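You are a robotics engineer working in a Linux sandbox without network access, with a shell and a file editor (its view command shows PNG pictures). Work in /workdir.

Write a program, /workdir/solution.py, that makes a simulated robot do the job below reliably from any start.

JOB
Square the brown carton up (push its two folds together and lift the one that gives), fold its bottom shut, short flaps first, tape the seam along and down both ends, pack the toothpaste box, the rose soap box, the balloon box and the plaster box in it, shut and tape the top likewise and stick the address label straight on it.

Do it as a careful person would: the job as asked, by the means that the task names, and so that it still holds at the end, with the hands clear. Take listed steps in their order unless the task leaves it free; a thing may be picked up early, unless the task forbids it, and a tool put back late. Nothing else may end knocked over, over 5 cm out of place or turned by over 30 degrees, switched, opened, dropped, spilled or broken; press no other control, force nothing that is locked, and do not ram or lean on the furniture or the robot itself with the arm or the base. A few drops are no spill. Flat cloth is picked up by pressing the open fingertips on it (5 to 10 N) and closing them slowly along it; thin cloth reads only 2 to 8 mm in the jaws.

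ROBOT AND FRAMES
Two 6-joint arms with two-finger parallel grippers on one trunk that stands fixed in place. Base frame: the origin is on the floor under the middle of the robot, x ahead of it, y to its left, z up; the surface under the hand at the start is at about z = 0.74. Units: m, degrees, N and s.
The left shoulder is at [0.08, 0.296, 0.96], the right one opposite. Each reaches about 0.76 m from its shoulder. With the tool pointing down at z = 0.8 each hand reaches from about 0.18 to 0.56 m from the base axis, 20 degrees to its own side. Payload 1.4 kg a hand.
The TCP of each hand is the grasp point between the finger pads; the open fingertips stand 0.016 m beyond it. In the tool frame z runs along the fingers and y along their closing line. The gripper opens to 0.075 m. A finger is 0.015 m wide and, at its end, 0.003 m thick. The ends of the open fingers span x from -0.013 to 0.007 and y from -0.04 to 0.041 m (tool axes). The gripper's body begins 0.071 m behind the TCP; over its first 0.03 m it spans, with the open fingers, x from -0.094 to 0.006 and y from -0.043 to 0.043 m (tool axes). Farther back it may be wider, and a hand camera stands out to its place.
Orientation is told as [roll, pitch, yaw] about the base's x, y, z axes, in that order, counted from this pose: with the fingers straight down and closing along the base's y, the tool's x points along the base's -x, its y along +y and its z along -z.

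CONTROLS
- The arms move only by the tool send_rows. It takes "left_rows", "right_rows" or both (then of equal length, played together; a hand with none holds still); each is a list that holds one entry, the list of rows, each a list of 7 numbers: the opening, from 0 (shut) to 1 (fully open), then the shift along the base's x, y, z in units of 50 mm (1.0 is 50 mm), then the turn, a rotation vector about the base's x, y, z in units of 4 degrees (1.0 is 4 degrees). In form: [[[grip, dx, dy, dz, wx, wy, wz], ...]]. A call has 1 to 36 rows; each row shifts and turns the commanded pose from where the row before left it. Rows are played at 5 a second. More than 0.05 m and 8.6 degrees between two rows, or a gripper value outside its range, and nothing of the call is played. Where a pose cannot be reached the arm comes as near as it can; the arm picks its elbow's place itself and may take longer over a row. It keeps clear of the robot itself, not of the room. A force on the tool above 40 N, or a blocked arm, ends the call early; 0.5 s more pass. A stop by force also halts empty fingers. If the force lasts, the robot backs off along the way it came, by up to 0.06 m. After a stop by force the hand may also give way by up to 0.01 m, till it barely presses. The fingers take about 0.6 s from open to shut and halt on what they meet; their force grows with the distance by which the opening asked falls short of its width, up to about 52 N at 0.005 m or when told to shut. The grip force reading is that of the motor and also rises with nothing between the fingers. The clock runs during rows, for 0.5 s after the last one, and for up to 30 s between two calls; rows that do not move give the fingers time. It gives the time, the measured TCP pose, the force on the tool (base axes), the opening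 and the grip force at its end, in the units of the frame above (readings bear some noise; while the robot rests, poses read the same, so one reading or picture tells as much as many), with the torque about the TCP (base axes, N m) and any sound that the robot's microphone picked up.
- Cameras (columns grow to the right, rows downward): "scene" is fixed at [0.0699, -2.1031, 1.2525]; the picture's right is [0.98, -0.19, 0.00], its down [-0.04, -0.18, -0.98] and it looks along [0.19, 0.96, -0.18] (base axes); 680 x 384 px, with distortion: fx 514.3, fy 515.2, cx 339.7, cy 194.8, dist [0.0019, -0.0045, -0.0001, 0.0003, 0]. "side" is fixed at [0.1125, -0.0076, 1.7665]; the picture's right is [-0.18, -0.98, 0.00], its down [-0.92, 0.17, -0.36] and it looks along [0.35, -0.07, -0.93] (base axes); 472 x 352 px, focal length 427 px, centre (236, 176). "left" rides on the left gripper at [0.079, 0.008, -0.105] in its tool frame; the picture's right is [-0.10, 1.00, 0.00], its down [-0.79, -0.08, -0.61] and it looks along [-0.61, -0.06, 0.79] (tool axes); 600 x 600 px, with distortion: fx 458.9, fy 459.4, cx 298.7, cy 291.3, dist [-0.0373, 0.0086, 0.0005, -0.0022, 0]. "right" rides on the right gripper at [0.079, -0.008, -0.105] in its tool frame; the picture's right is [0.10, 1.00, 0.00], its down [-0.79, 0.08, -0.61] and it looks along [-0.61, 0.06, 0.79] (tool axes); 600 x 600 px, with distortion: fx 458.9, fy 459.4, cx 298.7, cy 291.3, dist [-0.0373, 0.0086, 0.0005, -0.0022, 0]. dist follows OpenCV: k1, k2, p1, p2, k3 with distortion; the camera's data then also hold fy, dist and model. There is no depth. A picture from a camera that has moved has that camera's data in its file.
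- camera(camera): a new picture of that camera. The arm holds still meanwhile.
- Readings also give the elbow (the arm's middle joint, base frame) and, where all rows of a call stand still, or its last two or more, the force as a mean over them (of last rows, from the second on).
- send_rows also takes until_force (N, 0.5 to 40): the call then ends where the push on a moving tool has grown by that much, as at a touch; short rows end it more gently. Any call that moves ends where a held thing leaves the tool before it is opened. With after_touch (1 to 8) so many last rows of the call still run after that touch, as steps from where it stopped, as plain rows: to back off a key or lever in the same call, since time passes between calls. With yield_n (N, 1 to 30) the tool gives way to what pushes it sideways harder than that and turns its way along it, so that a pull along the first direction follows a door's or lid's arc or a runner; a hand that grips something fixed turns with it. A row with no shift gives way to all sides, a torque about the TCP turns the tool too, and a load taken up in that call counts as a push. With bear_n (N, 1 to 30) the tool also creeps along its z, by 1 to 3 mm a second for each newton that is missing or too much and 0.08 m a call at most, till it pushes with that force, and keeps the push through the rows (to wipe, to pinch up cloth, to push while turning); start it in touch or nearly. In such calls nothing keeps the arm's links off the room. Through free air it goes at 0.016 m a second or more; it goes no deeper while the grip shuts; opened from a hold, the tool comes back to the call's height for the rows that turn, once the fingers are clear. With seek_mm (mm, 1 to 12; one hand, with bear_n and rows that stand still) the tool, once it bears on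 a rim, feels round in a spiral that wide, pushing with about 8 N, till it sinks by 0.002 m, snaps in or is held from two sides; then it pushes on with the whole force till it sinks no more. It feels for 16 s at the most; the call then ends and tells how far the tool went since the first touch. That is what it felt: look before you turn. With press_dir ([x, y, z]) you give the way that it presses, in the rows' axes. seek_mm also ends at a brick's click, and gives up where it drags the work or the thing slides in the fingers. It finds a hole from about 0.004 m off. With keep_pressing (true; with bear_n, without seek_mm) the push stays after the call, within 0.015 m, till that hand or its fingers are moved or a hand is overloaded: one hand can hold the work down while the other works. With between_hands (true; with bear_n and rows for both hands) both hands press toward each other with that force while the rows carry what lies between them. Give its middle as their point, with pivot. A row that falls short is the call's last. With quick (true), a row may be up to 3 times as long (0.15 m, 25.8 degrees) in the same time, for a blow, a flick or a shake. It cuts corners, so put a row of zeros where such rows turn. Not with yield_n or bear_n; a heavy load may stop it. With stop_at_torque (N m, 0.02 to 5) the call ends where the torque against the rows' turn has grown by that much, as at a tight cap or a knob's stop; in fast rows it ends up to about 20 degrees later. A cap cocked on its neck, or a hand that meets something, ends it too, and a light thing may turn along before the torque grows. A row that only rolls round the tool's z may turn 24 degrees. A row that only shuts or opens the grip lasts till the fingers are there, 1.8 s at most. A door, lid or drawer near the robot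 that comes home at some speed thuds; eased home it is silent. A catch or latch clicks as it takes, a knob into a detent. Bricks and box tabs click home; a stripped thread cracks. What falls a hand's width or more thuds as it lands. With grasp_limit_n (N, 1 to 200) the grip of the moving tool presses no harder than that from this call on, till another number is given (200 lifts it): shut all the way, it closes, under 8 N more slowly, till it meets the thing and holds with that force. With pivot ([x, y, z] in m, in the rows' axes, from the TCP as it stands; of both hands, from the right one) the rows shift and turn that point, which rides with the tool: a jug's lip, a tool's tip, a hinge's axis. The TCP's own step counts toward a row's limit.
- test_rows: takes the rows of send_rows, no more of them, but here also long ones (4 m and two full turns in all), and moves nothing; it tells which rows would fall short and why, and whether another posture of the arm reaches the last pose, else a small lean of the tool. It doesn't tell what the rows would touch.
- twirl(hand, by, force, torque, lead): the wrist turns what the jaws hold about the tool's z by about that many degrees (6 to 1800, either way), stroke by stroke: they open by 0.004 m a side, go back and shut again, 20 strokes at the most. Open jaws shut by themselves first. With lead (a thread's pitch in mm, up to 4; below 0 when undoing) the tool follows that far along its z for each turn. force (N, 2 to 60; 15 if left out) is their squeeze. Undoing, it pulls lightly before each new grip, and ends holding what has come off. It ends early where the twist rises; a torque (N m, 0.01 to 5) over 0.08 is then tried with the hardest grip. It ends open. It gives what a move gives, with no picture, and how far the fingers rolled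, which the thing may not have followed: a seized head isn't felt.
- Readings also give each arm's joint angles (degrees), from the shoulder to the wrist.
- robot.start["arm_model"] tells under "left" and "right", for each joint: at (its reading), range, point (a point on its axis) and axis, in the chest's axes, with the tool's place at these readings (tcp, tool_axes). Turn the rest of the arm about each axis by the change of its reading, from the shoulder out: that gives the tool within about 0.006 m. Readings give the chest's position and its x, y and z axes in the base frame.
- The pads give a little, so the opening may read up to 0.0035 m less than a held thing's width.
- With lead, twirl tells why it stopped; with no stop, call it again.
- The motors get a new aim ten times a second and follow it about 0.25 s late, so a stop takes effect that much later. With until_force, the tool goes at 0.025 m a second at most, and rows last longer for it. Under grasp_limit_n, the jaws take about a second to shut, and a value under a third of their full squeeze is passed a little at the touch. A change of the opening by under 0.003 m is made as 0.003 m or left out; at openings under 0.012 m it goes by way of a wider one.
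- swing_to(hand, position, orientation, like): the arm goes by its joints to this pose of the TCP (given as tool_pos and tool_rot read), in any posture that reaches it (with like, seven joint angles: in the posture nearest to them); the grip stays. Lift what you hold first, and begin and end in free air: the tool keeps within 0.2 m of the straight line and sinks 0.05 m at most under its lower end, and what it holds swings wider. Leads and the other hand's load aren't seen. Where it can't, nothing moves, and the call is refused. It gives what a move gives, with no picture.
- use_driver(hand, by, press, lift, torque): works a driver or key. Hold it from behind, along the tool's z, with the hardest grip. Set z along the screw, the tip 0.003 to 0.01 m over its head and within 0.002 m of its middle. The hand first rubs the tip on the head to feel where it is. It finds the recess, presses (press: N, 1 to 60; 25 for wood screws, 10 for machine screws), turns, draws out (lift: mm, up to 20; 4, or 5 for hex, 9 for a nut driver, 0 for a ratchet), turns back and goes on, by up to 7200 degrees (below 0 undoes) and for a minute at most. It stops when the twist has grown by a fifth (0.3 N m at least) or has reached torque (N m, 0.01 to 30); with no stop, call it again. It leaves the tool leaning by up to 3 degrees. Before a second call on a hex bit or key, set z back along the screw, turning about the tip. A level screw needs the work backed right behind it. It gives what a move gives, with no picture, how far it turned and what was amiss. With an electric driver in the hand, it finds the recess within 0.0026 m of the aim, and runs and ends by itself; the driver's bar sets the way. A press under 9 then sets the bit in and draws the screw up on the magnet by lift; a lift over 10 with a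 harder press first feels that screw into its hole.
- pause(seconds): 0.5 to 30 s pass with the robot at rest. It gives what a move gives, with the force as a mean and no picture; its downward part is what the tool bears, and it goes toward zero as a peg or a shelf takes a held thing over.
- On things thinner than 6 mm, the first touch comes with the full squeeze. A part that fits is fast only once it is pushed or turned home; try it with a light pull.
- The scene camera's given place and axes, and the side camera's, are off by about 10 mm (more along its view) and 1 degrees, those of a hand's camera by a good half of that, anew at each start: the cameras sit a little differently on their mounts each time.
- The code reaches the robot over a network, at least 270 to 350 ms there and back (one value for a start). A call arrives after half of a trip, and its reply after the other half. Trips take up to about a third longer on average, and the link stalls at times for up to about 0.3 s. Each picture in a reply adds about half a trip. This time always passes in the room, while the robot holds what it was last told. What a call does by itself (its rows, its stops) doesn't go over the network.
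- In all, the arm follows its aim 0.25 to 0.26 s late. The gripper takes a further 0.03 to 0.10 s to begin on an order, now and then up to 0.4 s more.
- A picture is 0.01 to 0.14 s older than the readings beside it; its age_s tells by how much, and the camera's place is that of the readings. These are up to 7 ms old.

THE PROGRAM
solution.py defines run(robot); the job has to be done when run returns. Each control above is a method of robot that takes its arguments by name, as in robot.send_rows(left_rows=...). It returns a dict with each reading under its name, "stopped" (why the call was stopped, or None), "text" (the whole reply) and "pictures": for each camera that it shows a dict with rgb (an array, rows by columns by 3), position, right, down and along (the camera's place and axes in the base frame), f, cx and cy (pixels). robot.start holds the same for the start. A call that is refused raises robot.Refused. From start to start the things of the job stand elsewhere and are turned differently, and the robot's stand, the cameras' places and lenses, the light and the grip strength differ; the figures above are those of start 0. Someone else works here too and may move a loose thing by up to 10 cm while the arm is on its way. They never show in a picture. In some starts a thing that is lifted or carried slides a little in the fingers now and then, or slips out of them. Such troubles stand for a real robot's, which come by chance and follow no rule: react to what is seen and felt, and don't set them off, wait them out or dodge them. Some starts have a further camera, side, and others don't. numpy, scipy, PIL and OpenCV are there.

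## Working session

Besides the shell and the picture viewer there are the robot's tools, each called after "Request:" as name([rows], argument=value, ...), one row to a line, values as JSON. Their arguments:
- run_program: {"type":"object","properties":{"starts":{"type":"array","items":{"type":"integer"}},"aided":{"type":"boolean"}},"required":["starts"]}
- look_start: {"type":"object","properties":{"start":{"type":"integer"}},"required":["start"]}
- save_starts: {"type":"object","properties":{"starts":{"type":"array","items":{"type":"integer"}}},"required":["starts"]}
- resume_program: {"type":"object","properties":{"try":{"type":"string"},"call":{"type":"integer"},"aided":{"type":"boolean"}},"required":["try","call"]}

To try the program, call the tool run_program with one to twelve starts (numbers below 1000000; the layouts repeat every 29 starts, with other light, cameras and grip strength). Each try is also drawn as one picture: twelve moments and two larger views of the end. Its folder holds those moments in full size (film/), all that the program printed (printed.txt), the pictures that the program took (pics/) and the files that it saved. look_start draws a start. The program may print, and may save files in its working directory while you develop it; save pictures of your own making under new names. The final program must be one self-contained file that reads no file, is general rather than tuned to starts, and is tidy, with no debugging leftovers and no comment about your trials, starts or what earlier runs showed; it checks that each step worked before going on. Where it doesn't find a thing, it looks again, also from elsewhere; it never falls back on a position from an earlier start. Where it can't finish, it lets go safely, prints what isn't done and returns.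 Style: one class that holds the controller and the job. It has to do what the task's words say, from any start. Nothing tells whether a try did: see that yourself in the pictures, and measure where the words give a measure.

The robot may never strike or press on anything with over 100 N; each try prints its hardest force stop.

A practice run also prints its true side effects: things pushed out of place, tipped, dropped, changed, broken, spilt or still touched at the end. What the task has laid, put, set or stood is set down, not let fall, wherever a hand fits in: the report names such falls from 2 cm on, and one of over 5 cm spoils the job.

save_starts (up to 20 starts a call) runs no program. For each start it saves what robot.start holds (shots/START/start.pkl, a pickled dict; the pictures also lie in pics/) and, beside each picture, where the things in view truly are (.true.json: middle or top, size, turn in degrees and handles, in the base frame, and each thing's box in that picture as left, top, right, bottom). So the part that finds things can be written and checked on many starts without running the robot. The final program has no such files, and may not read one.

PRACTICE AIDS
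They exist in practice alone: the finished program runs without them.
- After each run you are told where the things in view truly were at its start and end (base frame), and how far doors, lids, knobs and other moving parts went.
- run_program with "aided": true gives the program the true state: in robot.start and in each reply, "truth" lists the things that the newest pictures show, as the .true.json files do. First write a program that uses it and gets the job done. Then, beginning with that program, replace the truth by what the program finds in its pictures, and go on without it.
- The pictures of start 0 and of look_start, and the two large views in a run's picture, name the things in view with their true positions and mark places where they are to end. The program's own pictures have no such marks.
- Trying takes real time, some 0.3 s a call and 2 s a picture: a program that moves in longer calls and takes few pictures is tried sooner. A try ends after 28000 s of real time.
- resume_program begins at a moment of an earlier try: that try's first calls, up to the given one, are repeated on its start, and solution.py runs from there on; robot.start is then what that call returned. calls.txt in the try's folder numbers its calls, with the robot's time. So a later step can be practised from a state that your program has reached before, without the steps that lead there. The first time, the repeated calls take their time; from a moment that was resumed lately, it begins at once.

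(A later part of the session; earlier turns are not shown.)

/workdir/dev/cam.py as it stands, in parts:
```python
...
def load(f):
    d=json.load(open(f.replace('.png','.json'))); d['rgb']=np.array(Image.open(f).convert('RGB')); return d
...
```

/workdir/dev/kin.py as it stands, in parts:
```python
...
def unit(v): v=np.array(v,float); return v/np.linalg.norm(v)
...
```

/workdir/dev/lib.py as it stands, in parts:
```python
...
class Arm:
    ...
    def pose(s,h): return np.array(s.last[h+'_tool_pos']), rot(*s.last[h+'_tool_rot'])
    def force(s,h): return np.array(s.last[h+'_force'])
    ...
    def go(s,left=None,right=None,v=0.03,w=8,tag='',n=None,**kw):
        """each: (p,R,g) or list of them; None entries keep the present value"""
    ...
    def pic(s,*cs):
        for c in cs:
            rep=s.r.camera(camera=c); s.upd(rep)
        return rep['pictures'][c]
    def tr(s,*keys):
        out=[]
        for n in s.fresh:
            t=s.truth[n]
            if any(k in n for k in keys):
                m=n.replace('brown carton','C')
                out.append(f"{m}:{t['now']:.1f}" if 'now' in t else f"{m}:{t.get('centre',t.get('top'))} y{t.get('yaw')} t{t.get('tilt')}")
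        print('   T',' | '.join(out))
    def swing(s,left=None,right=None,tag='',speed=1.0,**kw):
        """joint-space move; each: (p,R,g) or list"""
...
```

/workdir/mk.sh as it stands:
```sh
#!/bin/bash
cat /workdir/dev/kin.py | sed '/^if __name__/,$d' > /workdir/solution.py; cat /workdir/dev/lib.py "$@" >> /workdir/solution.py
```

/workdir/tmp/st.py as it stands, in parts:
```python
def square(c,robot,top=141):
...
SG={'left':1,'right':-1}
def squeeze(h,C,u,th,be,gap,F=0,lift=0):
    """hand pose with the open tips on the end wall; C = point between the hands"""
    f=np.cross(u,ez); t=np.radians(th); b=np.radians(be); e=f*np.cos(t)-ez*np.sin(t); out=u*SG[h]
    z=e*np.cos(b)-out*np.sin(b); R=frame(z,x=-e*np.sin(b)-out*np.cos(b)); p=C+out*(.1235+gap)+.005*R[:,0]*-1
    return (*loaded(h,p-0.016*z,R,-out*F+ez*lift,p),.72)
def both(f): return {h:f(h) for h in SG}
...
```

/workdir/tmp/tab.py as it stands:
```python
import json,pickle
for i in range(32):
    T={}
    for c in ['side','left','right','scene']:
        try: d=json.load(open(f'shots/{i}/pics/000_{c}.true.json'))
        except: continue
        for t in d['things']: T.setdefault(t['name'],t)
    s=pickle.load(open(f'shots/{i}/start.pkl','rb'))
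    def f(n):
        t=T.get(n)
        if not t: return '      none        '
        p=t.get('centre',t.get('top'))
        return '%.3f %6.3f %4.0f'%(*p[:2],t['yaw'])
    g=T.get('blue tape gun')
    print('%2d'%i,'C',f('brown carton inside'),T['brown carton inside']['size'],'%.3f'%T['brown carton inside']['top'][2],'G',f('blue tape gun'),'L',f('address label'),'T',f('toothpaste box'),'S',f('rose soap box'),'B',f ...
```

View /workdir/runs/020_start3/film.png

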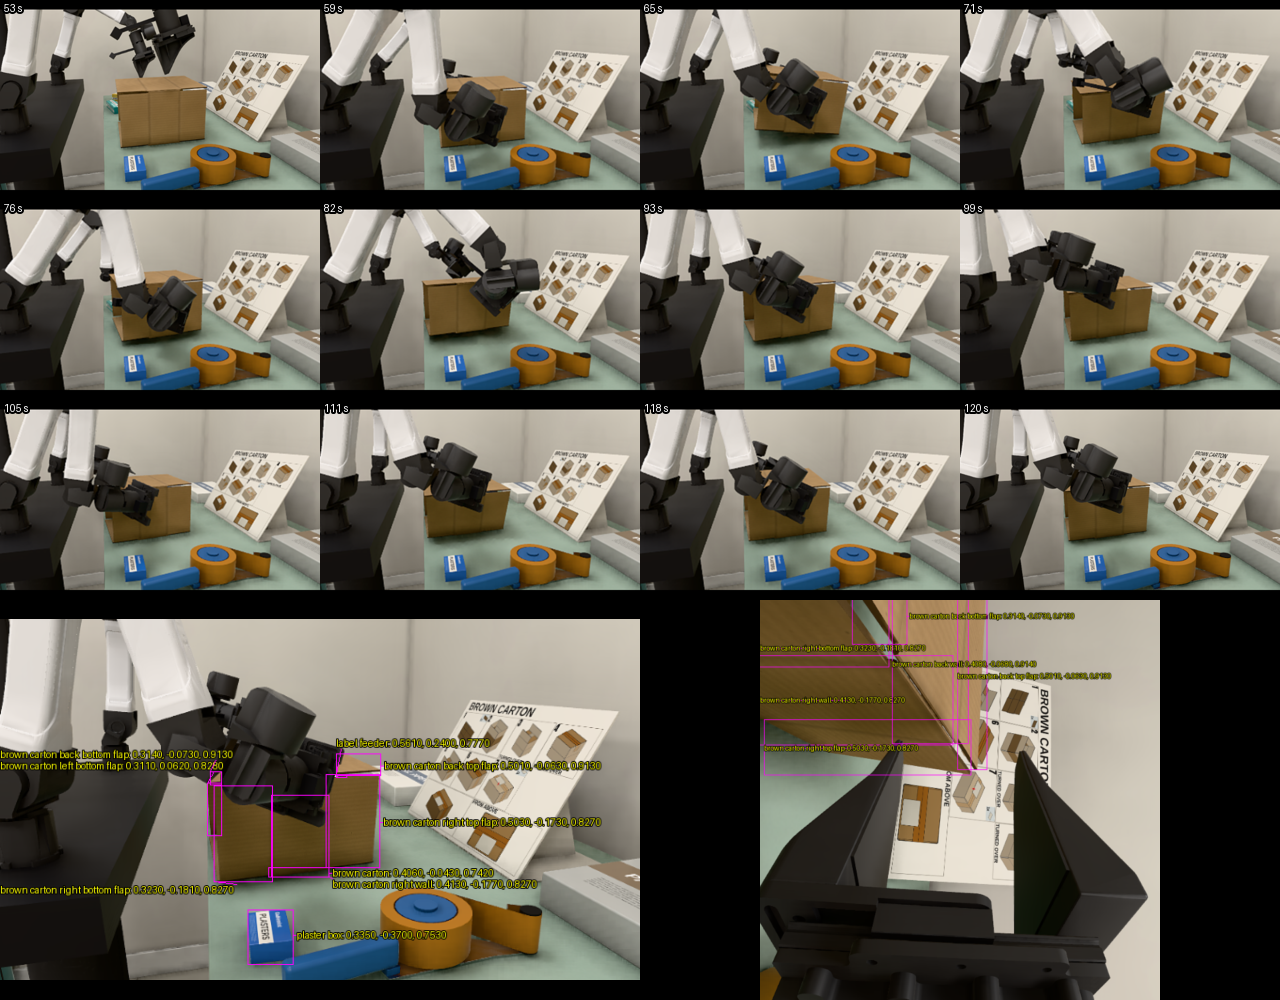

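```bash
cd /workdir; python3 tmp/tab.py; cat mont.py; cat dev/cam.py; cat dev/e7.py; nproc; python3 -c "import mujoco" ; python3 -c "import matplotlib; print(matplotlib.__version__)"
```

```text
 0 C 0.457  0.021  -89 [0.228, 0.158] 0.828 G 0.468 -0.483  -14 L 0.596  0.236  -59 T 0.342  0.232  -73 S 0.446  0.235 -101 B 0.357  0.373 -102 P 0.464 -0.362  -76 4 [0.0002, 0.0, 0.96]
 1 C 0.472  0.099  -81 [0.228, 0.158] 0.828 G       none         L 0.617  0.338  -95 T 0.383  0.313   67 S 0.494  0.371  114 B 0.538  0.529  -38 P 0.380 -0.240  -81 4 [0.0001, 0.0001, 0.9601]
 2 C 0.466  0.114  -91 [0.228, 0.158] 0.828 G       none         L 0.713  0.321  -80 T 0.421  0.342   71 S 0.598  0.325  151 B 0.571  0.468   32 P 0.428 -0.280 -104 4 [0.0, 0.0, 0.9599]
 3 C 0.405 -0.005  -90 [0.228, 0.158] 0.828 G 0.484 -0.441   10 L 0.535  0.240  -90 T 0.310  0.191  104 S 0.419  0.245  168 B 0.351  0.367  138 P 0.335 -0.370  -93 4 [-0.0002, -0.0, 0.9601]
 4 C 0.354  0.019  -64 [0.228, 0.158] 0.828 G       none         L 0.483  0.313  -83 T 0.337  0.421  -96 S 0.345  0.218    1 B 0.452  0.486  155 P 0.321 -0.291 -101 4 [-0.0001, -0.0002, 0.96]
 5 C 0.362  0.165 -103 [0.228, 0.158] 0.828 G 0.431 -0.262   -3 L 0.523  0.413  -62 T 0.286  0.405  -92 S 0.376  0.393  177 B 0.361  0.525  101 P 0.300 -0.200  -98 4 [0.0001, 0.0, 0.96]
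 6 C 0.405  0.145  -90 [0.228, 0.158] 0.828 G       none         L 0.535  0.390  -90 T 0.296  0.422   78 S 0.410  0.345  -93 B 0.415  0.499   -8 P 0.335 -0.220  -93 4 [-0.0001, 0.0001, 0.9601]
 7 C 0.458  0.107 -113 [0.228, 0.158] 0.828 G       none         L 0.465  0.331  -98 T 0.356  0.324 -120 S 0.399  0.479  108 B 0.550  0.483  -98 P 0.330 -0.270  -87 4 [-0.0002, 0.0001, 0.9599]
 8 C 0.400  0.011  -82 [0.228, 0.158] 0.828 G 0.550 -0.422   10 L 0.648  0.271  -83 T 0.446  0.279  -99 S 0.543  0.250 -103 B 0.565  0.457  -58 P 0.425 -0.320  -87 4 [-0.0001, -0.0002, 0.9601]
 9 C 0.391  0.033  -76 [0.228, 0.158] 0.828 G       none         L 0.603  0.273  -94 T 0.382  0.448   45 S 0.476  0.243 -157 B 0.502  0.429  176 P 0.443 -0.361  -83 4 [0.0001, 0.0002, 0.9601]
10 C 0.438  0.144  -85 [0.228, 0.158] 0.828 G       none         L 0.651  0.356  -95 T 0.410  0.369  103 S 0.519  0.344  -51 B 0.436  0.506  -56 P 0.471 -0.193  -78 4 [0.0001, 0.0001, 0.9601]
11 C 0.428  0.143  -72 [0.228, 0.158] 0.828 G       none         L 0.694  0.359 -114 T 0.441  0.538 -126 S 0.527  0.372  -98 B 0.685  0.500   23 P 0.529 -0.199 -103 4 [-0.0, 0.0001, 0.9599]
12 C 0.439  0.001  -73 [0.228, 0.158] 0.828 G       none         L 0.586  0.280 -104 T 0.404  0.384  -63 S 0.416  0.255  -99 B 0.322  0.194  -31 P 0.380 -0.291  -79 4 [0.0, 0.0, 0.9599]
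13 C 0.378 -0.037  -73 [0.228, 0.158] 0.828 G       none         L 0.605  0.196 -119 T 0.369  0.267    5 S 0.380  0.180 -104 B 0.411  0.372   79 P 0.323 -0.380  -73 4 [0.0001, -0.0001, 0.9599]
14 C 0.401  0.120  -95 [0.228, 0.158] 0.828 G       none         L 0.490  0.421  -97 T 0.283  0.354  -90 S 0.363  0.302 -176 B 0.361  0.451   78 P 0.328 -0.231  -86 4 [0.0001, 0.0001, 0.9601]
15 C 0.392  0.087  -92 [0.228, 0.158] 0.828 G       none         L 0.577  0.325  -71 T 0.370  0.298  -88 S 0.462  0.295  -83 B 0.615  0.505 -173 P 0.400 -0.263  -94 4 [-0.0001, 0.0, 0.96]
16 C 0.419 -0.064  -78 [0.228, 0.158] 0.828 G       none         L 0.498  0.211  -77 T 0.290  0.231 -101 S 0.281  0.093 -126 B 0.396  0.215    3 P 0.312 -0.293  -99 4 [0.0, -0.0002, 0.9599]
17 C 0.413 -0.020 -106 [0.228, 0.158] 0.828 G       none         L 0.526  0.276  -82 T 0.317  0.279 -104 S 0.414  0.171   90 B 0.426  0.287  -98 P 0.377 -0.353 -103 4 [-0.0001, 0.0, 0.96]
18 C 0.483  0.112 -111 [0.228, 0.158] 0.828 G       none         L 0.623  0.345  -94 T 0.377  0.254 -104 S 0.471  0.326  -89 B 0.426  0.517 -173 P 0.366 -0.268  -85 4 [0.0, 0.0001, 0.9602]
19 C 0.427 -0.018  -70 [0.228, 0.158] 0.828 G       none         L 0.651  0.255 -116 T 0.395  0.281   82 S 0.488  0.216  -89 B 0.496  0.380   58 P 0.404 -0.343  -90 4 [-0.0001, -0.0, 0.96]
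20 C 0.477  0.078  -96 [0.228, 0.158] 0.828 G       none         L 0.555  0.299  -56 T 0.453  0.426  -92 S 0.356  0.263  -94 B 0.352  0.421  -65 P 0.323 -0.295 -102 4 [0.0, -0.0002, 0.96]
21 C 0.416  0.146  -87 [0.228, 0.158] 0.828 G       none         L 0.520  0.413 -124 T 0.317  0.370  -83 S 0.399  0.378  -96 B 0.403  0.576 -132 P 0.342 -0.210  -98 4 [-0.0001, 0.0001, 0.9601]
22 C 0.455 -0.005  -90 [0.228, 0.158] 0.828 G       none         L 0.585  0.240  -90 T 0.582  0.357  169 S 0.357  0.295   70 B 0.464  0.255  122 P 0.385 -0.370  -93 4 [-0.0001, -0.0001, 0.96]
23 C 0.474  0.136  -95 [0.228, 0.158] 0.828 G       none         L 0.643  0.371  -83 T 0.374  0.433  -86 S 0.498  0.342  143 B 0.504  0.460 -116 P 0.394 -0.240  -64 4 [-0.0, -0.0001, 0.96]
24 C 0.457 -0.038  -70 [0.228, 0.158] 0.828 G       none         L 0.600  0.203  -58 T 0.392  0.373 -101 S 0.427  0.182  -45 B 0.504  0.385   14 P 0.389 -0.332  -61 4 [-0.0002, -0.0001, 0.9599]
25 C 0.405  0.145  -90 [0.228, 0.158] 0.828 G 0.484 -0.291   10 L 0.535  0.390  -90 T 0.327  0.349  -66 S 0.440  0.387  163 B 0.442  0.481   78 P 0.335 -0.220  -93 4 [0.0, 0.0001, 0.9598]
26 C 0.476 -0.012  -97 [0.228, 0.158] 0.828 G       none         L 0.585  0.240  -90 T 0.380  0.240  -87 S 0.459  0.203   80 B 0.520  0.356   16 P 0.385 -0.370  -93 4 [-0.0, 0.0, 0.9601]
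27 C 0.457  0.014  -87 [0.228, 0.158] 0.828 G       none         L 0.644  0.261  -73 T 0.413  0.241  -98 S 0.487  0.258   96 B 0.518  0.399  -23 P 0.422 -0.319  -76 4 [-0.0, -0.0, 0.9601]
28 C 0.475  0.177  -87 [0.228, 0.158] 0.828 G       none         L 0.674  0.392 -124 T 0.421  0.396  -83 S 0.528  0.432   -9 B 0.438  0.533 -107 P 0.424 -0.157  -97 4 [-0.0, 0.0, 0.96]
29 C 0.457  0.021  -89 [0.228, 0.158] 0.828 G       none         L 0.596  0.235  -59 T 0.342  0.232  -73 S 0.446  0.234 -101 B 0.358  0.373 -102 P 0.464 -0.362  -76 4 [-0.0, -0.0001, 0.9599]
30 C 0.472  0.099  -81 [0.228, 0.158] 0.828 G       none         L 0.617  0.338  -95 T 0.383  0.313   67 S 0.494  0.371  114 B 0.538  0.529  -38 P 0.380 -0.240  -81 4 [-0.0001, 0.0001, 0.9599]
31 C 0.466  0.114  -91 [0.228, 0.158] 0.828 G       none         L 0.713  0.321  -80 T 0.421  0.342   71 S 0.598  0.325  151 B 0.571  0.468   32 P 0.428 -0.280 -104 4 [-0.0, 0.0001, 0.9601]
#!/usr/bin/env python3
# usage: mont.py cols size files...  (hand pictures are turned by 180 deg) -> tmp/m.png
import sys
from PIL import Image, ImageDraw
cols=int(sys.argv[1]); size=int(sys.argv[2]); fs=sys.argv[3:]
ims=[]
for f in fs:
    im=Image.open(f).convert('RGB')
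    b=f.split('/')[-1]
    if ('_left' in b or '_right' in b) and im.size[0]==im.size[1]: im=im.rotate(180)
    k=size/im.size[0]; im=im.resize((size,int(im.size[1]*k)),Image.LANCZOS)
    ImageDraw.Draw(im).text((3,3),b,fill=(255,0,0)); ims.append(im)
rows=[ims[i:i+cols] for i in range(0,len(ims),cols)]
W=Image.new('RGB',(size*cols,sum(max(i.size[1] for i in r) for r in rows))); y=0
for r in rows:
    for j,im in enumerate(r): W.paste(im,(j*size,y))
    y+=max(i.size[1] for i in r)
W.save('/workdir/tmp/m.png')
import json, numpy as np, cv2
from PIL import Image
def load(f):
    d=json.load(open(f.replace('.png','.json'))); d['rgb']=np.array(Image.open(f).convert('RGB')); return d
def proj(c,P):
    Q=(np.asarray(P,float)-c['position'])@np.array([c['right'],c['down'],c['along']]).T
    x=Q[...,0]/Q[...,2]; y=Q[...,1]/Q[...,2]; k1,k2,p1,p2,k3=c.get('dist',[0]*5); r=x*x+y*y; k=1+k1*r+k2*r*r+k3*r**3
    return np.stack([c['f']*(x*k+2*p1*x*y+p2*(r+2*x*x))+c['cx'],c.get('fy',c['f'])*(y*k+p1*(r+2*y*y)+2*p2*x*y)+c['cy']],-1)
def ray(c,uv):
    K=np.array([[c['f'],0,c['cx']],[0,c.get('fy',c['f']),c['cy']],[0,0,1]]); uv=np.array(uv,float)
    n=cv2.undistortPoints(uv.reshape(-1,1,2),K,np.array(c.get('dist',[0]*5),float)).reshape(-1,2)
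    return (np.c_[n,np.ones(len(n))]@np.array([c['right'],c['down'],c['along']])).reshape(uv.shape[:-1]+(3,))
def onz(c,uv,z):
    d=ray(c,uv); p=np.array(c['position']); return p+d*((z-p[2])/d[...,2])[...,None]
def ortho(c,O,a,b,ra,rb,res,grid=0.01):
    A,B=np.meshgrid(np.arange(ra[0],ra[1],res),np.arange(rb[0],rb[1],res))
    uv=proj(c,np.array(O)+A[...,None]*np.array(a)+B[...,None]*np.array(b)).astype(np.float32)
    im=cv2.remap(c['rgb'],uv[...,0],uv[...,1],cv2.INTER_CUBIC)
    if grid:
        o=im.copy()
        for v in np.arange(np.ceil(ra[0]/grid),ra[1]/grid):
            x=int(round((v*grid-ra[0])/res)); cv2.line(o,(x,0),(x,im.shape[0]),(255,0,0) if v%5==0 else (0,200,255),1)
        for v in np.arange(np.ceil(rb[0]/grid),rb[1]/grid):
            y=int(round((v*grid-rb[0])/res)); cv2.line(o,(0,y),(im.shape[1],y),(255,0,0) if v%5==0 else (0,200,255),1)
        im=cv2.addWeighted(im,.7,o,.3,0)
    return im
ROLLER=np.array([.142,-.051,0])
def grasp(tilt,flip,xg=-.05,z=-.024):
    R=rot(0,-tilt,180*flip); return np.array([xg,-.0175,z])-0.016*R[:,2],R
def run(robot):
    c=Arm(robot); c.pic('side'); t=c.truth['blue tape gun']; gp=np.array(t['centre']); gR=about(ez,t['yaw'])
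    def hold(G,p,R,g=None): return p+R@G[0],R@G[1],g
    G=grasp(30,0,-.055)
    c.swing(right=hold(G,gp+.12*ez,gR,.7),left=(*look([.45,-.12,.77],-50,35,.36),1))
    c.go(right=hold(G,gp+.03*ez,gR)); c.go(right=hold(G,gp,gR),v=.008); c.go(right=(None,None,0),n=4); c.tr('gun')
    c.go(right=hold(G,gp+.06*ez,gR),v=.01); c.pic('side'); c.tr('gun'); print(robot.pause(seconds=1)['text'][-700:])
    gp=np.array([.44,-.47,.769]); gR=about(ez,90)
    c.go(right=hold(G,gp+.06*ez,gR),w=6); c.go(right=hold(G,gp+.002*ez,gR),v=.008); c.go(right=(None,None,.7),n=3)
    c.go(right=hold(G,gp+.1*ez,gR)); c.pic('side'); c.tr('gun')
    t=c.truth['blue tape gun']; gp=np.array(t['centre']); gR=about(ez,t['yaw']); G=grasp(0,1,-.05)
    c.swing(right=hold(G,gp+.09*ez,gR)); c.pic('right')
    c.go(right=hold(G,gp+.03*ez,gR)); c.go(right=hold(G,gp,gR),v=.008); c.go(right=(None,None,0),n=4); c.pic('side'); c.tr('gun')
    c.go(right=hold(G,gp+.15*ez,gR),v=.015); c.pic('side'); c.tr('gun')
    T=hv(125); C=np.array([.46,-.14,.754+.011])
    def gun(e,dz,gam,F=(0,0,0)):
        x=-ez*np.cos(np.radians(gam))+T*np.sin(np.radians(gam)); z=np.cross(ez,T); R=np.column_stack([x,np.cross(z,x),z]); p=C+e*T+dz*ez
        return (*loaded('right',*hold(G,p-R@ROLLER,R)[:2],F,p),0)
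    def rep(tag):
        p,R=c.pose('right'); Rg=R@G[1].T; r=p+Rg@(ROLLER-G[0])-C
        print('  ',tag,'roller e,s,z',np.round([r@T,r@np.cross(ez,T),r[2]],4),'gam',round(np.degrees(np.arctan2(Rg[:,0]@T,-Rg[2,0])),1)); c.tr('tape','inside')
    c.swing(right=gun(-.09,.12,-20),speed=.6); c.pic('left','side'); rep('air')
    c.go(right=gun(-.09,.03,-20),v=.01); c.pic('left'); rep('near')
    for F in (0,3,7): c.go(right=gun(-.09,0,-20,(0,0,-F)),v=.006); rep(f'F{F}')
    c.pic('left')
    for e in (-.06,-.03,0,.03,.06): c.go(right=gun(e,0,-20,(0,0,-7)),v=.006); rep(f'e{e}')
    c.pic('left','side'); rep('')
    for gam in (0,20,35,50,65): c.go(right=gun(.06,0,gam,(0,0,-5)),v=.01,w=3); c.pic('left'); rep(f'g{gam}')
    c.go(right=gun(.06,.08,50),v=.01); c.pic('left','side'); rep('up')
    print([t for t in c.truth.values() if 'tape' in t['name']])
2Traceback (most recent call last):
  File "<string>", line 1, in <module>
    import matplotlib; print(matplotlib.__version__)
    ^^^^^^^^^^^^^^^^^
ModuleNotFoundError: No module named 'matplotlib'
```

```bash
cd /workdir; python3 - <<'E'
import json
d=json.load(open('shots/3/pics/000_side.true.json'))
for t in (d if isinstance(d,list) else d.get('things',d)): print(t)
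E
ls shots/3 shots/3/pics runs/020_start3
```

```text
{'name': 'toothpaste box', 'centre': [0.31, 0.191, 0.756], 'size': [0.135, 0.038, 0.032], 'yaw': 104.0, 'tilt': 0, 'foot_top_z': [0.74, 0.772], 'box': [180, 161, 219, 189]}
{'name': 'brown carton inside', 'top': [0.405, -0.005, 0.828], 'size': [0.228, 0.158], 'yaw': -90.0}
{'name': 'rose soap box', 'centre': [0.419, 0.245, 0.755], 'size': [0.082, 0.054, 0.03], 'yaw': 168.0, 'tilt': 0, 'foot_top_z': [0.74, 0.77], 'box': [195, 131, 223, 157]}
{'name': 'balloon box', 'centre': [0.351, 0.367, 0.758], 'size': [0.072, 0.048, 0.036], 'yaw': 138.0, 'tilt': 0, 'foot_top_z': [0.74, 0.776], 'box': [160, 127, 183, 145]}
{'name': 'plaster box', 'centre': [0.335, -0.37, 0.753], 'size': [0.078, 0.05, 0.026], 'yaw': -93.0, 'tilt': 0, 'foot_top_z': [0.74, 0.766], 'box': [317, 266, 347, 296]}
{'name': 'address label', 'centre': [0.535, 0.24, 0.815], 'size': [0.076, 0.114, 0.0], 'yaw': -90.0, 'tilt': 0, 'foot_top_z': [0.814, 0.816], 'box': [212, 98, 250, 133]}
{'name': 'blue tape gun', 'centre': [0.484, -0.441, 0.769], 'size': [0.307, 0.125, 0.058], 'yaw': 10.0, 'tilt': 0, 'foot_top_z': [0.74, 0.798], 'handles': [[0.395, -0.474, 0.769]], 'box': [362, 226, 419, 308]}
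{'name': 'brown carton right bottom flap', 'centre': [0.36, -0.21, 0.745], 'handles': [[0.325, -0.183, 0.744]], 'moves': 'turns', 'axis': [0.0, 1.0, -0.03], 'pivot': [0.403, -0.21, 0.745], 'now': -0.0, 'shut_open': [90.0, 0.0]}
{'name': 'brown carton back bottom flap', 'centre': [0.356, -0.175, 0.752], 'handles': [[0.321, -0.214, 0.752]], 'moves': 'turns', 'axis': [0.0, -1.0, 0.0], 'pivot': [0.399, -0.175, 0.752], 'now': 0.0, 'shut_open': [90.0, 0.0], 'box': [255, 203, 325, 269]}
{'name': 'brown carton right wall', 'centre': [0.45, -0.21, 0.745], 'moves': 'turns', 'axis': [-1.0, 0.0, 0.0], 'pivot': [0.45, -0.125, 0.743], 'now': 2.0, 'shut_open': [90.0, 0.0]}
{'name': 'brown carton back wall', 'centre': [0.45, -0.175, 0.752], 'moves': 'turns', 'axis': [-1.0, 0.0, 0.0], 'pivot': [0.45, -0.295, 0.75], 'now': 178.0, 'shut_open': [90.0, 0.0], 'box': [270, 181, 344, 250]}
{'name': 'brown carton right top flap', 'centre': [0.54, -0.21, 0.745], 'handles': [[0.575, -0.21, 0.745]], 'moves': 'turns', 'axis': [0.0, -1.0, 0.03], 'pivot': [0.497, -0.21, 0.745], 'now': -0.0, 'shut_open': [90.0, 0.0]}
{'name': 'brown carton back top flap', 'centre': [0.544, -0.175, 0.752], 'handles': [[0.579, -0.175, 0.752]], 'moves': 'turns', 'axis': [0.0, 1.0, 0.0], 'pivot': [0.501, -0.175, 0.752], 'now': 0.0, 'shut_open': [90.0, 0.0], 'box': [289, 164, 358, 225]}
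runs/020_start3:
calls.txt
film
film.png
pics
printed.txt
solution.py

shots/3:
pics
start.pkl

shots/3/pics:
000_left.json
000_left.png
000_left.true.json
000_right.json
000_right.png
000_right.true.json
000_scene.json
000_scene.png
000_scene.true.json
000_side.json
000_side.png
000_side.true.json
```

```bash
cd /workdir
cat > dev/e11.py <<'E'
def run(robot):
    c=Arm(robot); c.quiet=True
    b,F,th=50,13,18
    c.pic('side'); a,b_=[np.array(c.truth['brown carton %s wall'%h]['centre']) for h in SG]
    C0=(a+b_)/2; u=unit((a-b_)*[1,1,0]); f=np.cross(u,ez); C1=np.array([.45,-.1,C0[2]])
    def w(k,lift):
        co,si=np.cos(k*np.pi/2),np.sin(k*np.pi/2); p=C0+(C1-C0)*min(1,k*4); p[2]=.74+.135*si+.089*co+lift
        return p-.005*(f*co-ez*si)+.02*(ez*co+f*si),u,th+90*k,b
    c.swing(**both(lambda h: squeeze(h,*w(0,.08),.04))); c.go(**both(lambda h: squeeze(h,*w(0,0),.025)))
    c.go(**both(lambda h: [squeeze(h,*w(0,0),0),squeeze(h,*w(0,0),0,F)]),v=.008)
    for k in np.arange(0,.31,.025):
        c.go(**both(lambda h: squeeze(h,*w(k,.03),0,F,.5)),v=.012,w=4); c.pic('side','left','right')
        s=f'{k:.3f}'
        for h in SG:
            p,R=c.pose(h); t=c.truth['brown carton %s wall'%h]; tip=p+.016*R[:,2]; p0,R0_,_=squeeze(h,*w(k,.03),0)
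            s+=f" |{h[0]} tip-wall {np.round((tip-t['centre'])*1000)} err {np.round((tip-p0-.016*R0_[:,2])*1000)} F {np.round(c.force(h))} ax {t['axis']} {t['now']}"
        print(s)
E
./mk.sh dev/st.py dev/e11.py
```

```text
(no output)
```

Request:
resume_program(try="015_start3", call=30, aided=true)

```text
start 3: the program ran to its end; ended at 95 s after 56 calls; force stops 0; side effects: none; picture: runs/021_start3/film.png
truly, at the start (base frame, m): toothpaste box middle [0.31, 0.191, 0.756], turned 104.0 degrees; brown carton inside top [0.405, -0.005, 0.828], turned -90.0 degrees; rose soap box middle [0.419, 0.245, 0.755], turned 168.0 degrees; balloon box middle [0.351, 0.367, 0.758], turned 138.0 degrees; plaster box middle [0.335, -0.37, 0.753], turned -93.0 degrees; address label middle [0.535, 0.24, 0.815], turned -90.0 degrees; blue tape gun middle [0.484, -0.441, 0.769], turned 10.0 degrees; brown carton right bottom flap middle [0.36, -0.21, 0.745], turned to -0.0 degrees (shut 90.0, open 0.0); brown carton back bottom flap middle [0.356, -0.175, 0.752], turned to 0.0 degrees (shut 90.0, open 0.0); brown carton right wall middle [0.45, -0.21, 0.745], turned to 2.0 degrees (shut 90.0, open 0.0); brown carton back wall middle [0.45, -0.175, 0.752], turned to 178.0 degrees (shut 90.0, open 0.0); brown carton right top flap middle [0.54, -0.21, 0.745], turned to -0.0 degrees (shut 90.0, open 0.0); brown carton back top flap middle [0.544, -0.175, 0.752], turned to 0.0 degrees (shut 90.0, open 0.0)
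truly, at the end (base frame, m): brown carton middle [0.439, -0.078, 0.742], turned -96.0 degrees; toothpaste box middle [0.31, 0.191, 0.756], turned 104.0 degrees; rose soap box middle [0.419, 0.245, 0.755], turned 168.0 degrees; plaster box middle [0.335, -0.37, 0.753], turned -93.0 degrees; address label middle [0.535, 0.24, 0.815], turned -90.0 degrees; brown carton right wall middle [0.425, -0.209, 0.828], turned to 83.7 degrees (shut 90.0, open 0.0); brown carton left wall middle [0.45, 0.034, 0.828], turned to 83.7 degrees (shut 90.0, open 0.0); brown carton back wall middle [0.437, -0.097, 0.914], turned to 96.3 degrees (shut 90.0, open 0.0); brown carton left bottom flap middle [0.361, 0.043, 0.828], turned to 0.0 degrees (shut 90.0, open 0.0); brown carton right top flap middle [0.515, -0.218, 0.828], turned to -0.0 degrees (shut 90.0, open 0.0); brown carton back bottom flap middle [0.343, -0.087, 0.914], turned to 0.1 degrees (shut 90.0, open 0.0); brown carton right bottom flap middle [0.336, -0.2, 0.828], turned to 0.0 degrees (shut 90.0, open 0.0); brown carton left top flap middle [0.54, 0.024, 0.828], turned to 0.0 degrees (shut 90.0, open 0.0); brown carton back top flap middle [0.53, -0.106, 0.914], turned to 0.3 degrees (shut 90.0, open 0.0); brown carton front bottom flap middle [0.345, -0.069, 0.743], turned to 1.1 degrees (shut 90.0, open 0.0); brown carton front top flap middle [0.532, -0.088, 0.742], turned to 0.8 degrees (shut 90.0, open 0.0)
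truly, parts that move: brown carton right bottom flap turns from 90 (shut) to 0 (open) degrees: -0 at the start, -0 to -0 on the way, 0 at the end; brown carton back bottom flap turns from 90 (shut) to 0 (open) degrees: 0 at the start, 0 to 0.1 on the way, 0.1 at the end; brown carton right wall turns from 90 (shut) to 0 (open) degrees: 2 at the start, 2 to 89.8 on the way, 83.7 at the end; brown carton back wall turns from 90 (shut) to 0 (open) degrees: 178 at the start, 90.2 to 178 on the way, 96.3 at the end; brown carton right top flap turns from 90 (shut) to 0 (open) degrees: -0 at the start, -0 to -0 on the way, -0 at the end; brown carton back top flap turns from 90 (shut) to 0 (open) degrees: 0 at the start, 0 to 0.3 on the way, 0.3 at the end; brown carton left wall turns from 90 (shut) to 0 (open) degrees: 88.2 at the start, 65 to 89.8 on the way, 83.7 at the end; brown carton left bottom flap turns from 90 (shut) to 0 (open) degrees: 0.1 at the start, 0 to 0.1 on the way, 0 at the end
0.000 |l tip-wall [-5.  1. 23.] err [-7. -3.  3.] F [ 1. 10. -2.] ax [-1.0, 0.02, 0.01] 89.5 |r tip-wall [-5. -3. 22.] err [-5.  4.  2.] F [ -0. -10.  -2.] ax [-1.0, 0.02, 0.01] 89.5
0.025 |l tip-wall [-5.  0. 24.] err [-7. -3.  3.] F [ 1. 10. -3.] ax [-1.0, 0.02, 0.04] 89.2 |r tip-wall [-4. -2. 23.] err [-5.  4.  3.] F [ -1. -10.  -2.] ax [-1.0, 0.02, 0.04] 89.2
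0.050 |l tip-wall [-3.  0. 24.] err [-6. -3.  2.] F [-0. 10. -2.] ax [-1.0, 0.02, 0.08] 89.0 |r tip-wall [-3. -3. 24.] err [-4.  4.  3.] F [  1. -10.  -3.] ax [-1.0, 0.02, 0.08] 89.0
0.075 |l tip-wall [-2.  1. 24.] err [-6. -3.  1.] F [ 1. 10. -2.] ax [-0.99, 0.02, 0.12] 89.2 |r tip-wall [-2. -3. 25.] err [-5.  3.  4.] F [ -0. -10.  -2.] ax [-0.99, 0.02, 0.12] 89.2
0.100 |l tip-wall [-1.  0. 25.] err [-6. -3.  1.] F [-1. 10. -2.] ax [-0.99, 0.02, 0.16] 89.4 |r tip-wall [-2. -2. 25.] err [-5.  3.  3.] F [  0. -10.  -2.] ax [-0.99, 0.02, 0.16] 89.4
0.125 |l tip-wall [-1. -2. 77.] err [-11.  -7.   4.] F [-1.  7. -1.] ax [-1.0, -0.01, -0.02] 73.9 |r tip-wall [-3. -4. 21.] err [-5.  7.  5.] F [ 0. -5. -1.] ax [-1.0, -0.01, -0.02] 73.9
0.150 |l tip-wall [-3. -3. 84.] err [-13.  -9.   7.] F [-1.  6. -1.] ax [-1.0, 0.0, 0.0] 72.1 |r tip-wall [-4. -4. 23.] err [-6.  7.  7.] F [ 0. -6.  0.] ax [-1.0, 0.0, 0.0] 72.1
0.175 |l tip-wall [-6. -4. 93.] err [-16. -12.  10.] F [ 2.  1. -1.] ax [-1.0, -0.03, 0.0] 66.8 |r tip-wall [-14.  -5.  10.] err [-9. 10.  6.] F [-0. -2. -2.] ax [-1.0, -0.03, 0.0] 66.8
0.200 |l tip-wall [-6. -4. 98.] err [-17. -13.  11.] F [-0.  0. -1.] ax [-1.0, -0.03, 0.0] 65.0 |r tip-wall [-13.  -5.   9.] err [-10.  12.   9.] F [ 1. -3. -2.] ax [-1.0, -0.03, 0.0] 65.0
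0.225 |l tip-wall [ -6.  -5. 102.] err [-17. -12.  12.] F [-0.  1. -1.] ax [-1.0, -0.03, 0.0] 65.1 |r tip-wall [-12.  -7.  16.] err [-11.  12.  10.] F [-0. -2. -2.] ax [-1.0, -0.03, 0.0] 65.1
0.250 |l tip-wall [ -5.  -8. 108.] err [-17. -13.  14.] F [-1.  1. -0.] ax [-1.0, -0.02, 0.0] 66.2 |r tip-wall [-10.  -7.  23.] err [-10.  12.  10.] F [-1. -1. -1.] ax [-1.0, -0.02, 0.0] 66.2
0.275 |l tip-wall [ -4. -10. 110.] err [-16. -13.  13.] F [-1.  1.  0.] ax [-1.0, -0.01, 0.0] 68.3 |r tip-wall [-7. -7. 35.] err [-10.  12.  11.] F [-0. -1. -1.] ax [-1.0, -0.01, 0.0] 68.3
0.300 |l tip-wall [ -5. -20. 115.] err [-15. -13.  15.] F [0. 1. 2.] ax [-0.99, 0.1, 0.0] 83.7 |r tip-wall [ 19.  -5. 111.] err [-10.  13.  11.] F [-1. -1.  0.] ax [-0.99, 0.1, 0.0] 83.7
```

```bash
cd /workdir; cat runs/021_start3/calls.txt | tail -30 | cut -c1-200; ls runs/021_start3/pics | grep png | head -40 | tr '\n' ' '
```

```text
57 76.5 s camera
58 77.0 s camera
59 78.2 s send_rows
60 78.5 s camera
61 79.0 s camera
62 79.5 s camera
63 80.6 s send_rows
64 81.0 s camera
65 81.5 s camera
66 81.9 s camera
67 83.2 s send_rows
68 83.6 s camera
69 84.0 s camera
70 84.5 s camera
71 85.7 s send_rows
72 86.0 s camera
73 86.5 s camera
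74 87.0 s camera
75 88.2 s send_rows
76 88.5 s camera
77 88.9 s camera
78 89.4 s camera
79 90.6 s send_rows
80 91.0 s camera
81 91.4 s camera
82 92.0 s camera
83 93.3 s send_rows
84 93.6 s camera
85 94.1 s camera
86 94.5 s camera
041_side.png 042_side.png 048_side.png 049_left.png 050_right.png 053_side.png 054_left.png 055_right.png 057_side.png 058_left.png 059_right.png 061_side.png 063_left.png 064_right.png 066_side.png 067_left.png 068_right.png 070_side.png 072_left.png 073_right.png 075_side.png 076_left.png 077_right.png 079_side.png 080_left.png 082_right.png 084_side.png 085_left.png 086_right.png 088_side.png 089_left.png 091_right.png 093_side.png 094_left.png 095_right.png 097_side.png 098_left.png 099_right.png 102_side.png 103_left.png 
```

```bash
cd /workdir/runs/021_start3/pics; ../../../mont.py 3 420 066_side.png 067_left.png 068_right.png 070_side.png 072_left.png 073_right.png; cd /workdir; ls runs/021_start3/film
```

```text
00_53s.png
01_59s.png
02_59s.png
03_66s.png
04_71s.png
05_76s.png
06_76s.png
07_81s.png
08_86s.png
09_92s.png
10_92s.png
11_95s.png
```

View /workdir/tmp/m.png

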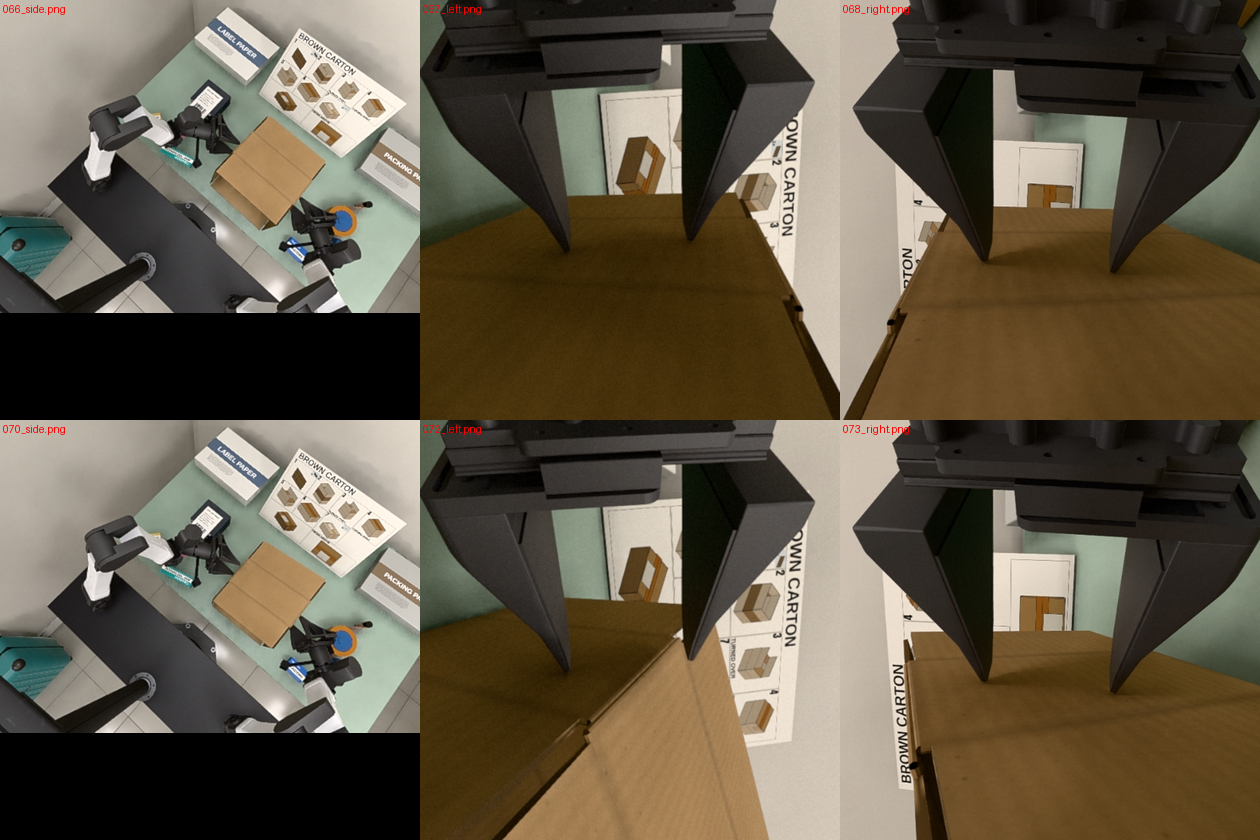

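```bash
cd /workdir; for r in 017 018 019; do echo == $r; grep -v '!!' runs/${r}_start3/printed.txt | cut -c1-260 | tail -22; done; diff <(sed -n '/^def run/,$p' runs/019_start3/solution.py) /dev/null
```

```text
== 017
turn 3.2188343977028495 16 50 35
58.5  l at [0.4297 0.0661 0.9357] [-79  12  40] err [ 1.5  1.5 -0.1] F [0.6, -0.7, 0.0] w 0.0537
58.5  r at [ 0.4197 -0.2934  0.9362] [ 80  12 -43] err [ 0.3 -0.1  0.4] F [1.4, -1.4, 0.1] w 0.0546
59.9  l at [0.4282 0.0487 0.8581] [-79  12  40] err [ 0.4 -0.9  2.3] F [-0.5, 1.0, 1.0] w 0.0537
59.9  r at [ 0.4171 -0.2767  0.8585] [ 80  12 -43] err [-2.7  1.6  2.7] F [-1.1, -0.4, 1.5] w 0.0546
62.1  l at [0.4216 0.0213 0.8594] [-80  11  38] err [12.   8.7 -2.1] F [1.4, 10.1, -0.7] w 0.0537
62.1  r at [ 0.4158 -0.2504  0.8577] [ 81  12 -41] err [10.1 -9.3 -3.3] F [1.1, -8.8, 1.5] w 0.0543
   T C left wall:89.7 | C right wall:89.7
65.6  l at [0.4251 0.0185 0.9771] [-42  40  57] err [0.1 0.2 0.7] F [-1.3, 0.2, -1.1] w 0.0537
65.6  r at [ 0.4237 -0.2253  0.9725] [ 40  42 -62] err [-0.2 -1.3 -1.1] F [-0.1, -0.7, -0.2] w 0.0546
   T C right wall:82.2 | C left wall:82.2
69.0  l at [0.4478 0.0228 0.9404] [ 20  43 101] err [-1.6 -2.3  7.4] F [2.7, 2.3, 5.4] w 0.0535
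69.0  r at [ 0.4543 -0.2056  0.9428] [ -21   43 -104] err [ 3.8  0.2 10.9] F [-2.2, -3.7, 7.8] w 0.0543
   T C left wall:83.5 | C right wall:83.5
71.0  l at [0.4466 0.0234 0.9296] [ 20  43 100] err [-2.9 -2.3  5.7] F [0.3, 0.6, 0.9] w 0.0537
71.0  r at [ 0.4545 -0.2026  0.9382] [ -22   44 -105] err [ 4.   3.7 15.4] F [-0.4, -1.5, 9.1] w 0.0543
   T C left wall:77.1 | C right wall:77.1
73.2  l at [0.4467 0.066  0.9051] [ 19  34 101] err [-1.1 -0.8  0.3] F [1.1, 0.2, 0.7] w 0.0537
73.2  r at [ 0.4474 -0.246   0.9095] [ -19   35 -101] err [-0.4  0.8  4.7] F [2.2, -1.7, 1.9] w 0.0543
74.8  l at [0.4407 0.1067 0.9851] [-10  35  84] err [-2.7 -0.1 -0. ] F [2.0, 0.1, 0.6] w 0.0537
74.8  r at [ 0.4439 -0.2855  0.9824] [ 11  34 -84] err [ 0.5  1.3 -2.7] F [0.4, -0.4, -1.0] w 0.0546
   T C:[0.423, -0.059, 0.742] y-94.0 t0 | C back wall:129.2 | C back top flap:1.6 | C right wall:50.8 | C right top flap:-0.0 | C left wall:50.8 | C back bottom flap:0.1 | C left top flap:0.0 | C right bottom flap:0.0 | C left bottom flap:0.0
== 018
62.1  r at [ 0.4158 -0.2504  0.8577] [ 81  12 -41] err [10.1 -9.3 -3.3] F [1.1, -8.8, 1.5] w 0.0543
   T C left wall:89.7 | C right wall:89.7
63.6  l at [0.4215 0.0215 0.8728] [-79  12  38] err [11.8  9.  -5.4] F [0.9, 10.1, -2.5] w 0.0537
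63.6  r at [ 0.4162 -0.2502  0.8708] [ 80  12 -41] err [10.7 -9.2 -5.9] F [-1.0, -10.3, -0.6] w 0.0543
[[0.451, 0.008, 0.842], [0.446, -0.235, 0.842]]
   T C right wall:89.6
66.7  l at [0.4211 0.0228 0.9026] [-73  18  41] err [10.2  9.1 -7.4] F [0.4, 11.4, -3.0] w 0.0537
66.7  r at [ 0.4181 -0.2484  0.9014] [ 74  19 -44] err [ 10.2 -10.6  -6.9] F [-1.0, -10.4, -1.7] w 0.0543
[[0.446, 0.01, 0.867], [0.442, -0.234, 0.865]]
   T C right wall:89.9
69.8  l at [0.4128 0.0159 0.9315] [-68  25  40] err [-0.4  1.  -1.8] F [-0.2, 1.9, -0.4] w 0.0537
69.8  r at [ 0.4148 -0.2385  0.9267] [ 68  27 -45] err [ 3.8 -4.  -4.4] F [1.1, -1.7, -1.3] w 0.0546
[[0.433, 0.01, 0.828], [0.448, -0.219, 0.911]]
   T C right wall:64.7
73.2  l at [0.4165 0.0162 0.9603] [-56  34  47] err [-1.8 -0.4 -0. ] F [0.0, 0.2, -0.9] w 0.0537
73.2  r at [ 0.4174 -0.2325  0.9571] [ 56  36 -51] err [ 0.5 -3.2 -0.5] F [-0.4, 0.1, -0.4] w 0.0546
[[0.438, 0.034, 0.828], [0.426, -0.21, 0.827]]
   T C right wall:80.1
76.5  l at [0.4236 0.019  0.9767] [-42  40  57] err [-1.4  0.7  0.3] F [-3.3, -0.3, -0.4] w 0.0537
76.5  r at [ 0.4244 -0.2252  0.9734] [ 41  42 -62] err [ 0.5 -1.2 -0.2] F [-0.7, 0.9, -0.9] w 0.0546
[[0.438, 0.034, 0.828], [0.426, -0.21, 0.827]]
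   T C right wall:80.1
== 019
[[0.449, 0.008, 0.864], [0.447, -0.236, 0.866]] 88.9 [-1.0, 0.01, 0.01]
76.2  l at [0.4206 0.023  0.8997] [-73  18  41] err [  9.7   9.3 -10.3] F [-0.1, 9.5, -2.7] w 0.0537
76.2  r at [ 0.4183 -0.248   0.9012] [ 74  19 -44] err [ 10.4 -10.2  -7.1] F [-0.5, -9.9, -1.2] w 0.0543
[[0.445, 0.01, 0.864], [0.443, -0.234, 0.864]] 89.2 [-0.99, 0.01, 0.16]
77.7  l at [0.4209 0.0226 0.9064] [-72  19  41] err [ 9.5  8.6 -9.4] F [1.1, 8.3, -2.1] w 0.0537
77.7  r at [ 0.4184 -0.2473  0.907 ] [ 72  20 -44] err [  9.8 -10.3  -7. ] F [0.5, -10.1, 0.0] w 0.0546
[[0.447, 0.008, 0.846], [0.442, -0.234, 0.869]] 84.6 [-0.98, 0.04, 0.18]
79.3  l at [0.4136 0.0162 0.919 ] [-71  22  39] err [ 1.6  1.9 -2.7] F [0.0, 1.8, 1.2] w 0.0537
79.3  r at [ 0.4145 -0.2412  0.914 ] [ 72  23 -43] err [ 5.1 -5.  -5.7] F [2.1, -1.0, -0.9] w 0.0546
[[0.434, 0.009, 0.828], [0.451, -0.221, 0.908]] 66.3 [-1.0, -0.08, 0.0]
80.8  l at [0.4121 0.016  0.9262] [-70  23  39] err [-0.5  1.4 -1.3] F [0.2, 0.7, -2.0] w 0.0537
80.8  r at [ 0.4131 -0.2369  0.9227] [ 70  26 -43] err [ 2.9 -1.6 -2.7] F [-0.7, -0.7, -0.6] w 0.0546
[[0.433, 0.009, 0.828], [0.447, -0.218, 0.916]] 63.8 [-1.0, -0.06, 0.0]
82.3  l at [0.4118 0.0167 0.9321] [-68  25  40] err [-1.4  1.8 -1.2] F [0.6, 0.9, -0.3] w 0.0537
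82.3  r at [ 0.4138 -0.2365  0.9294] [ 69  27 -44] err [ 2.8 -2.  -1.7] F [0.8, -2.2, -0.9] w 0.0543
[[0.433, 0.009, 0.828], [0.444, -0.218, 0.916]] 63.8 [-1.0, -0.05, 0.0]
84.6  l at [0.4165 0.0164 0.9603] [-57  33  47] err [-1.8 -0.2 -0. ] F [-0.3, -0.3, -0.7] w 0.0537
84.6  r at [ 0.4177 -0.2315  0.9562] [ 56  36 -51] err [ 0.8 -2.2 -1.4] F [-0.8, 0.4, -1.0] w 0.0546
[[0.437, 0.035, 0.827], [0.427, -0.208, 0.827]] 78.9 [-1.0, 0.04, 0.0]
87.0  l at [0.4228 0.0178 0.976 ] [-41  40  57] err [-2.2 -0.5 -0.4] F [0.0, -0.6, -0.7] w 0.0537
87.0  r at [ 0.4243 -0.2249  0.974 ] [ 40  42 -62] err [ 0.4 -0.9  0.4] F [-0.1, -0.4, -0.1] w 0.0546
[[0.437, 0.035, 0.827], [0.427, -0.208, 0.827]] 78.9 [-1.0, 0.04, 0.0]
1,5d0
< def run(robot):
<     c=Arm(robot); c.pic('side')
<     a,b=[np.array(c.truth['brown carton %s wall'%h]['centre']) for h in SG]
<     turn(c,(a+b)/2,unit((a-b)*[1,1,0]),np.array([.42,-.09,.875]),hv(90),.135,.089)
< 
```

```bash
cd /workdir; cat > dev/e11.py <<'E'
def run(robot):
    c=Arm(robot); c.quiet=True; tr=c.tr; c.tr=lambda *a: 0
    square(c,robot); tr('right wall')
    b,F,th=45,13,20
    c.pic('side'); a,b_=[np.array(c.truth['brown carton %s wall'%h]['centre']) for h in SG]
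    C0=(a+b_)/2; u=unit((a-b_)*[1,1,0]); f=np.cross(u,ez); C1=np.array([.45,C0[1],C0[2]])
    def w(k,lift):
        co,si=np.cos(k*np.pi/2),np.sin(k*np.pi/2); p=C0+(C1-C0)*min(1,k*2); p[2]=.74+.135*si+.089*co+lift
        return p-.0*(f*co-ez*si)+.01*(ez*co+f*si),u,th+90*k,b
    c.swing(**both(lambda h: squeeze(h,*w(0,.1),.04))); c.go(**both(lambda h: squeeze(h,*w(0,0),.025)))
    c.go(**both(lambda h: [squeeze(h,*w(0,0),0),squeeze(h,*w(0,0),0,F)]),v=.008)
    for k in (0,.1,.15,.2,.3,.5,.7,.9,1):
        c.go(**both(lambda h: squeeze(h,*w(k,.02),0,F,.5)),v=.012,w=4); c.pic('side')
        s=f'{k:.3f}'
        for h in SG:
            p,R=c.pose(h); t=c.truth['brown carton %s wall'%h]; tip=p+.016*R[:,2]
            s+=f" |{h[0]} tip-wall {np.round((tip-t['centre'])*1000)} F {np.round(c.force(h))}"
        print(s,t['axis'],t['now'])
        if abs(c.force('left')[1])<4: break
E
./mk.sh dev/st.py dev/e11.py
```

```text
(no output)
```

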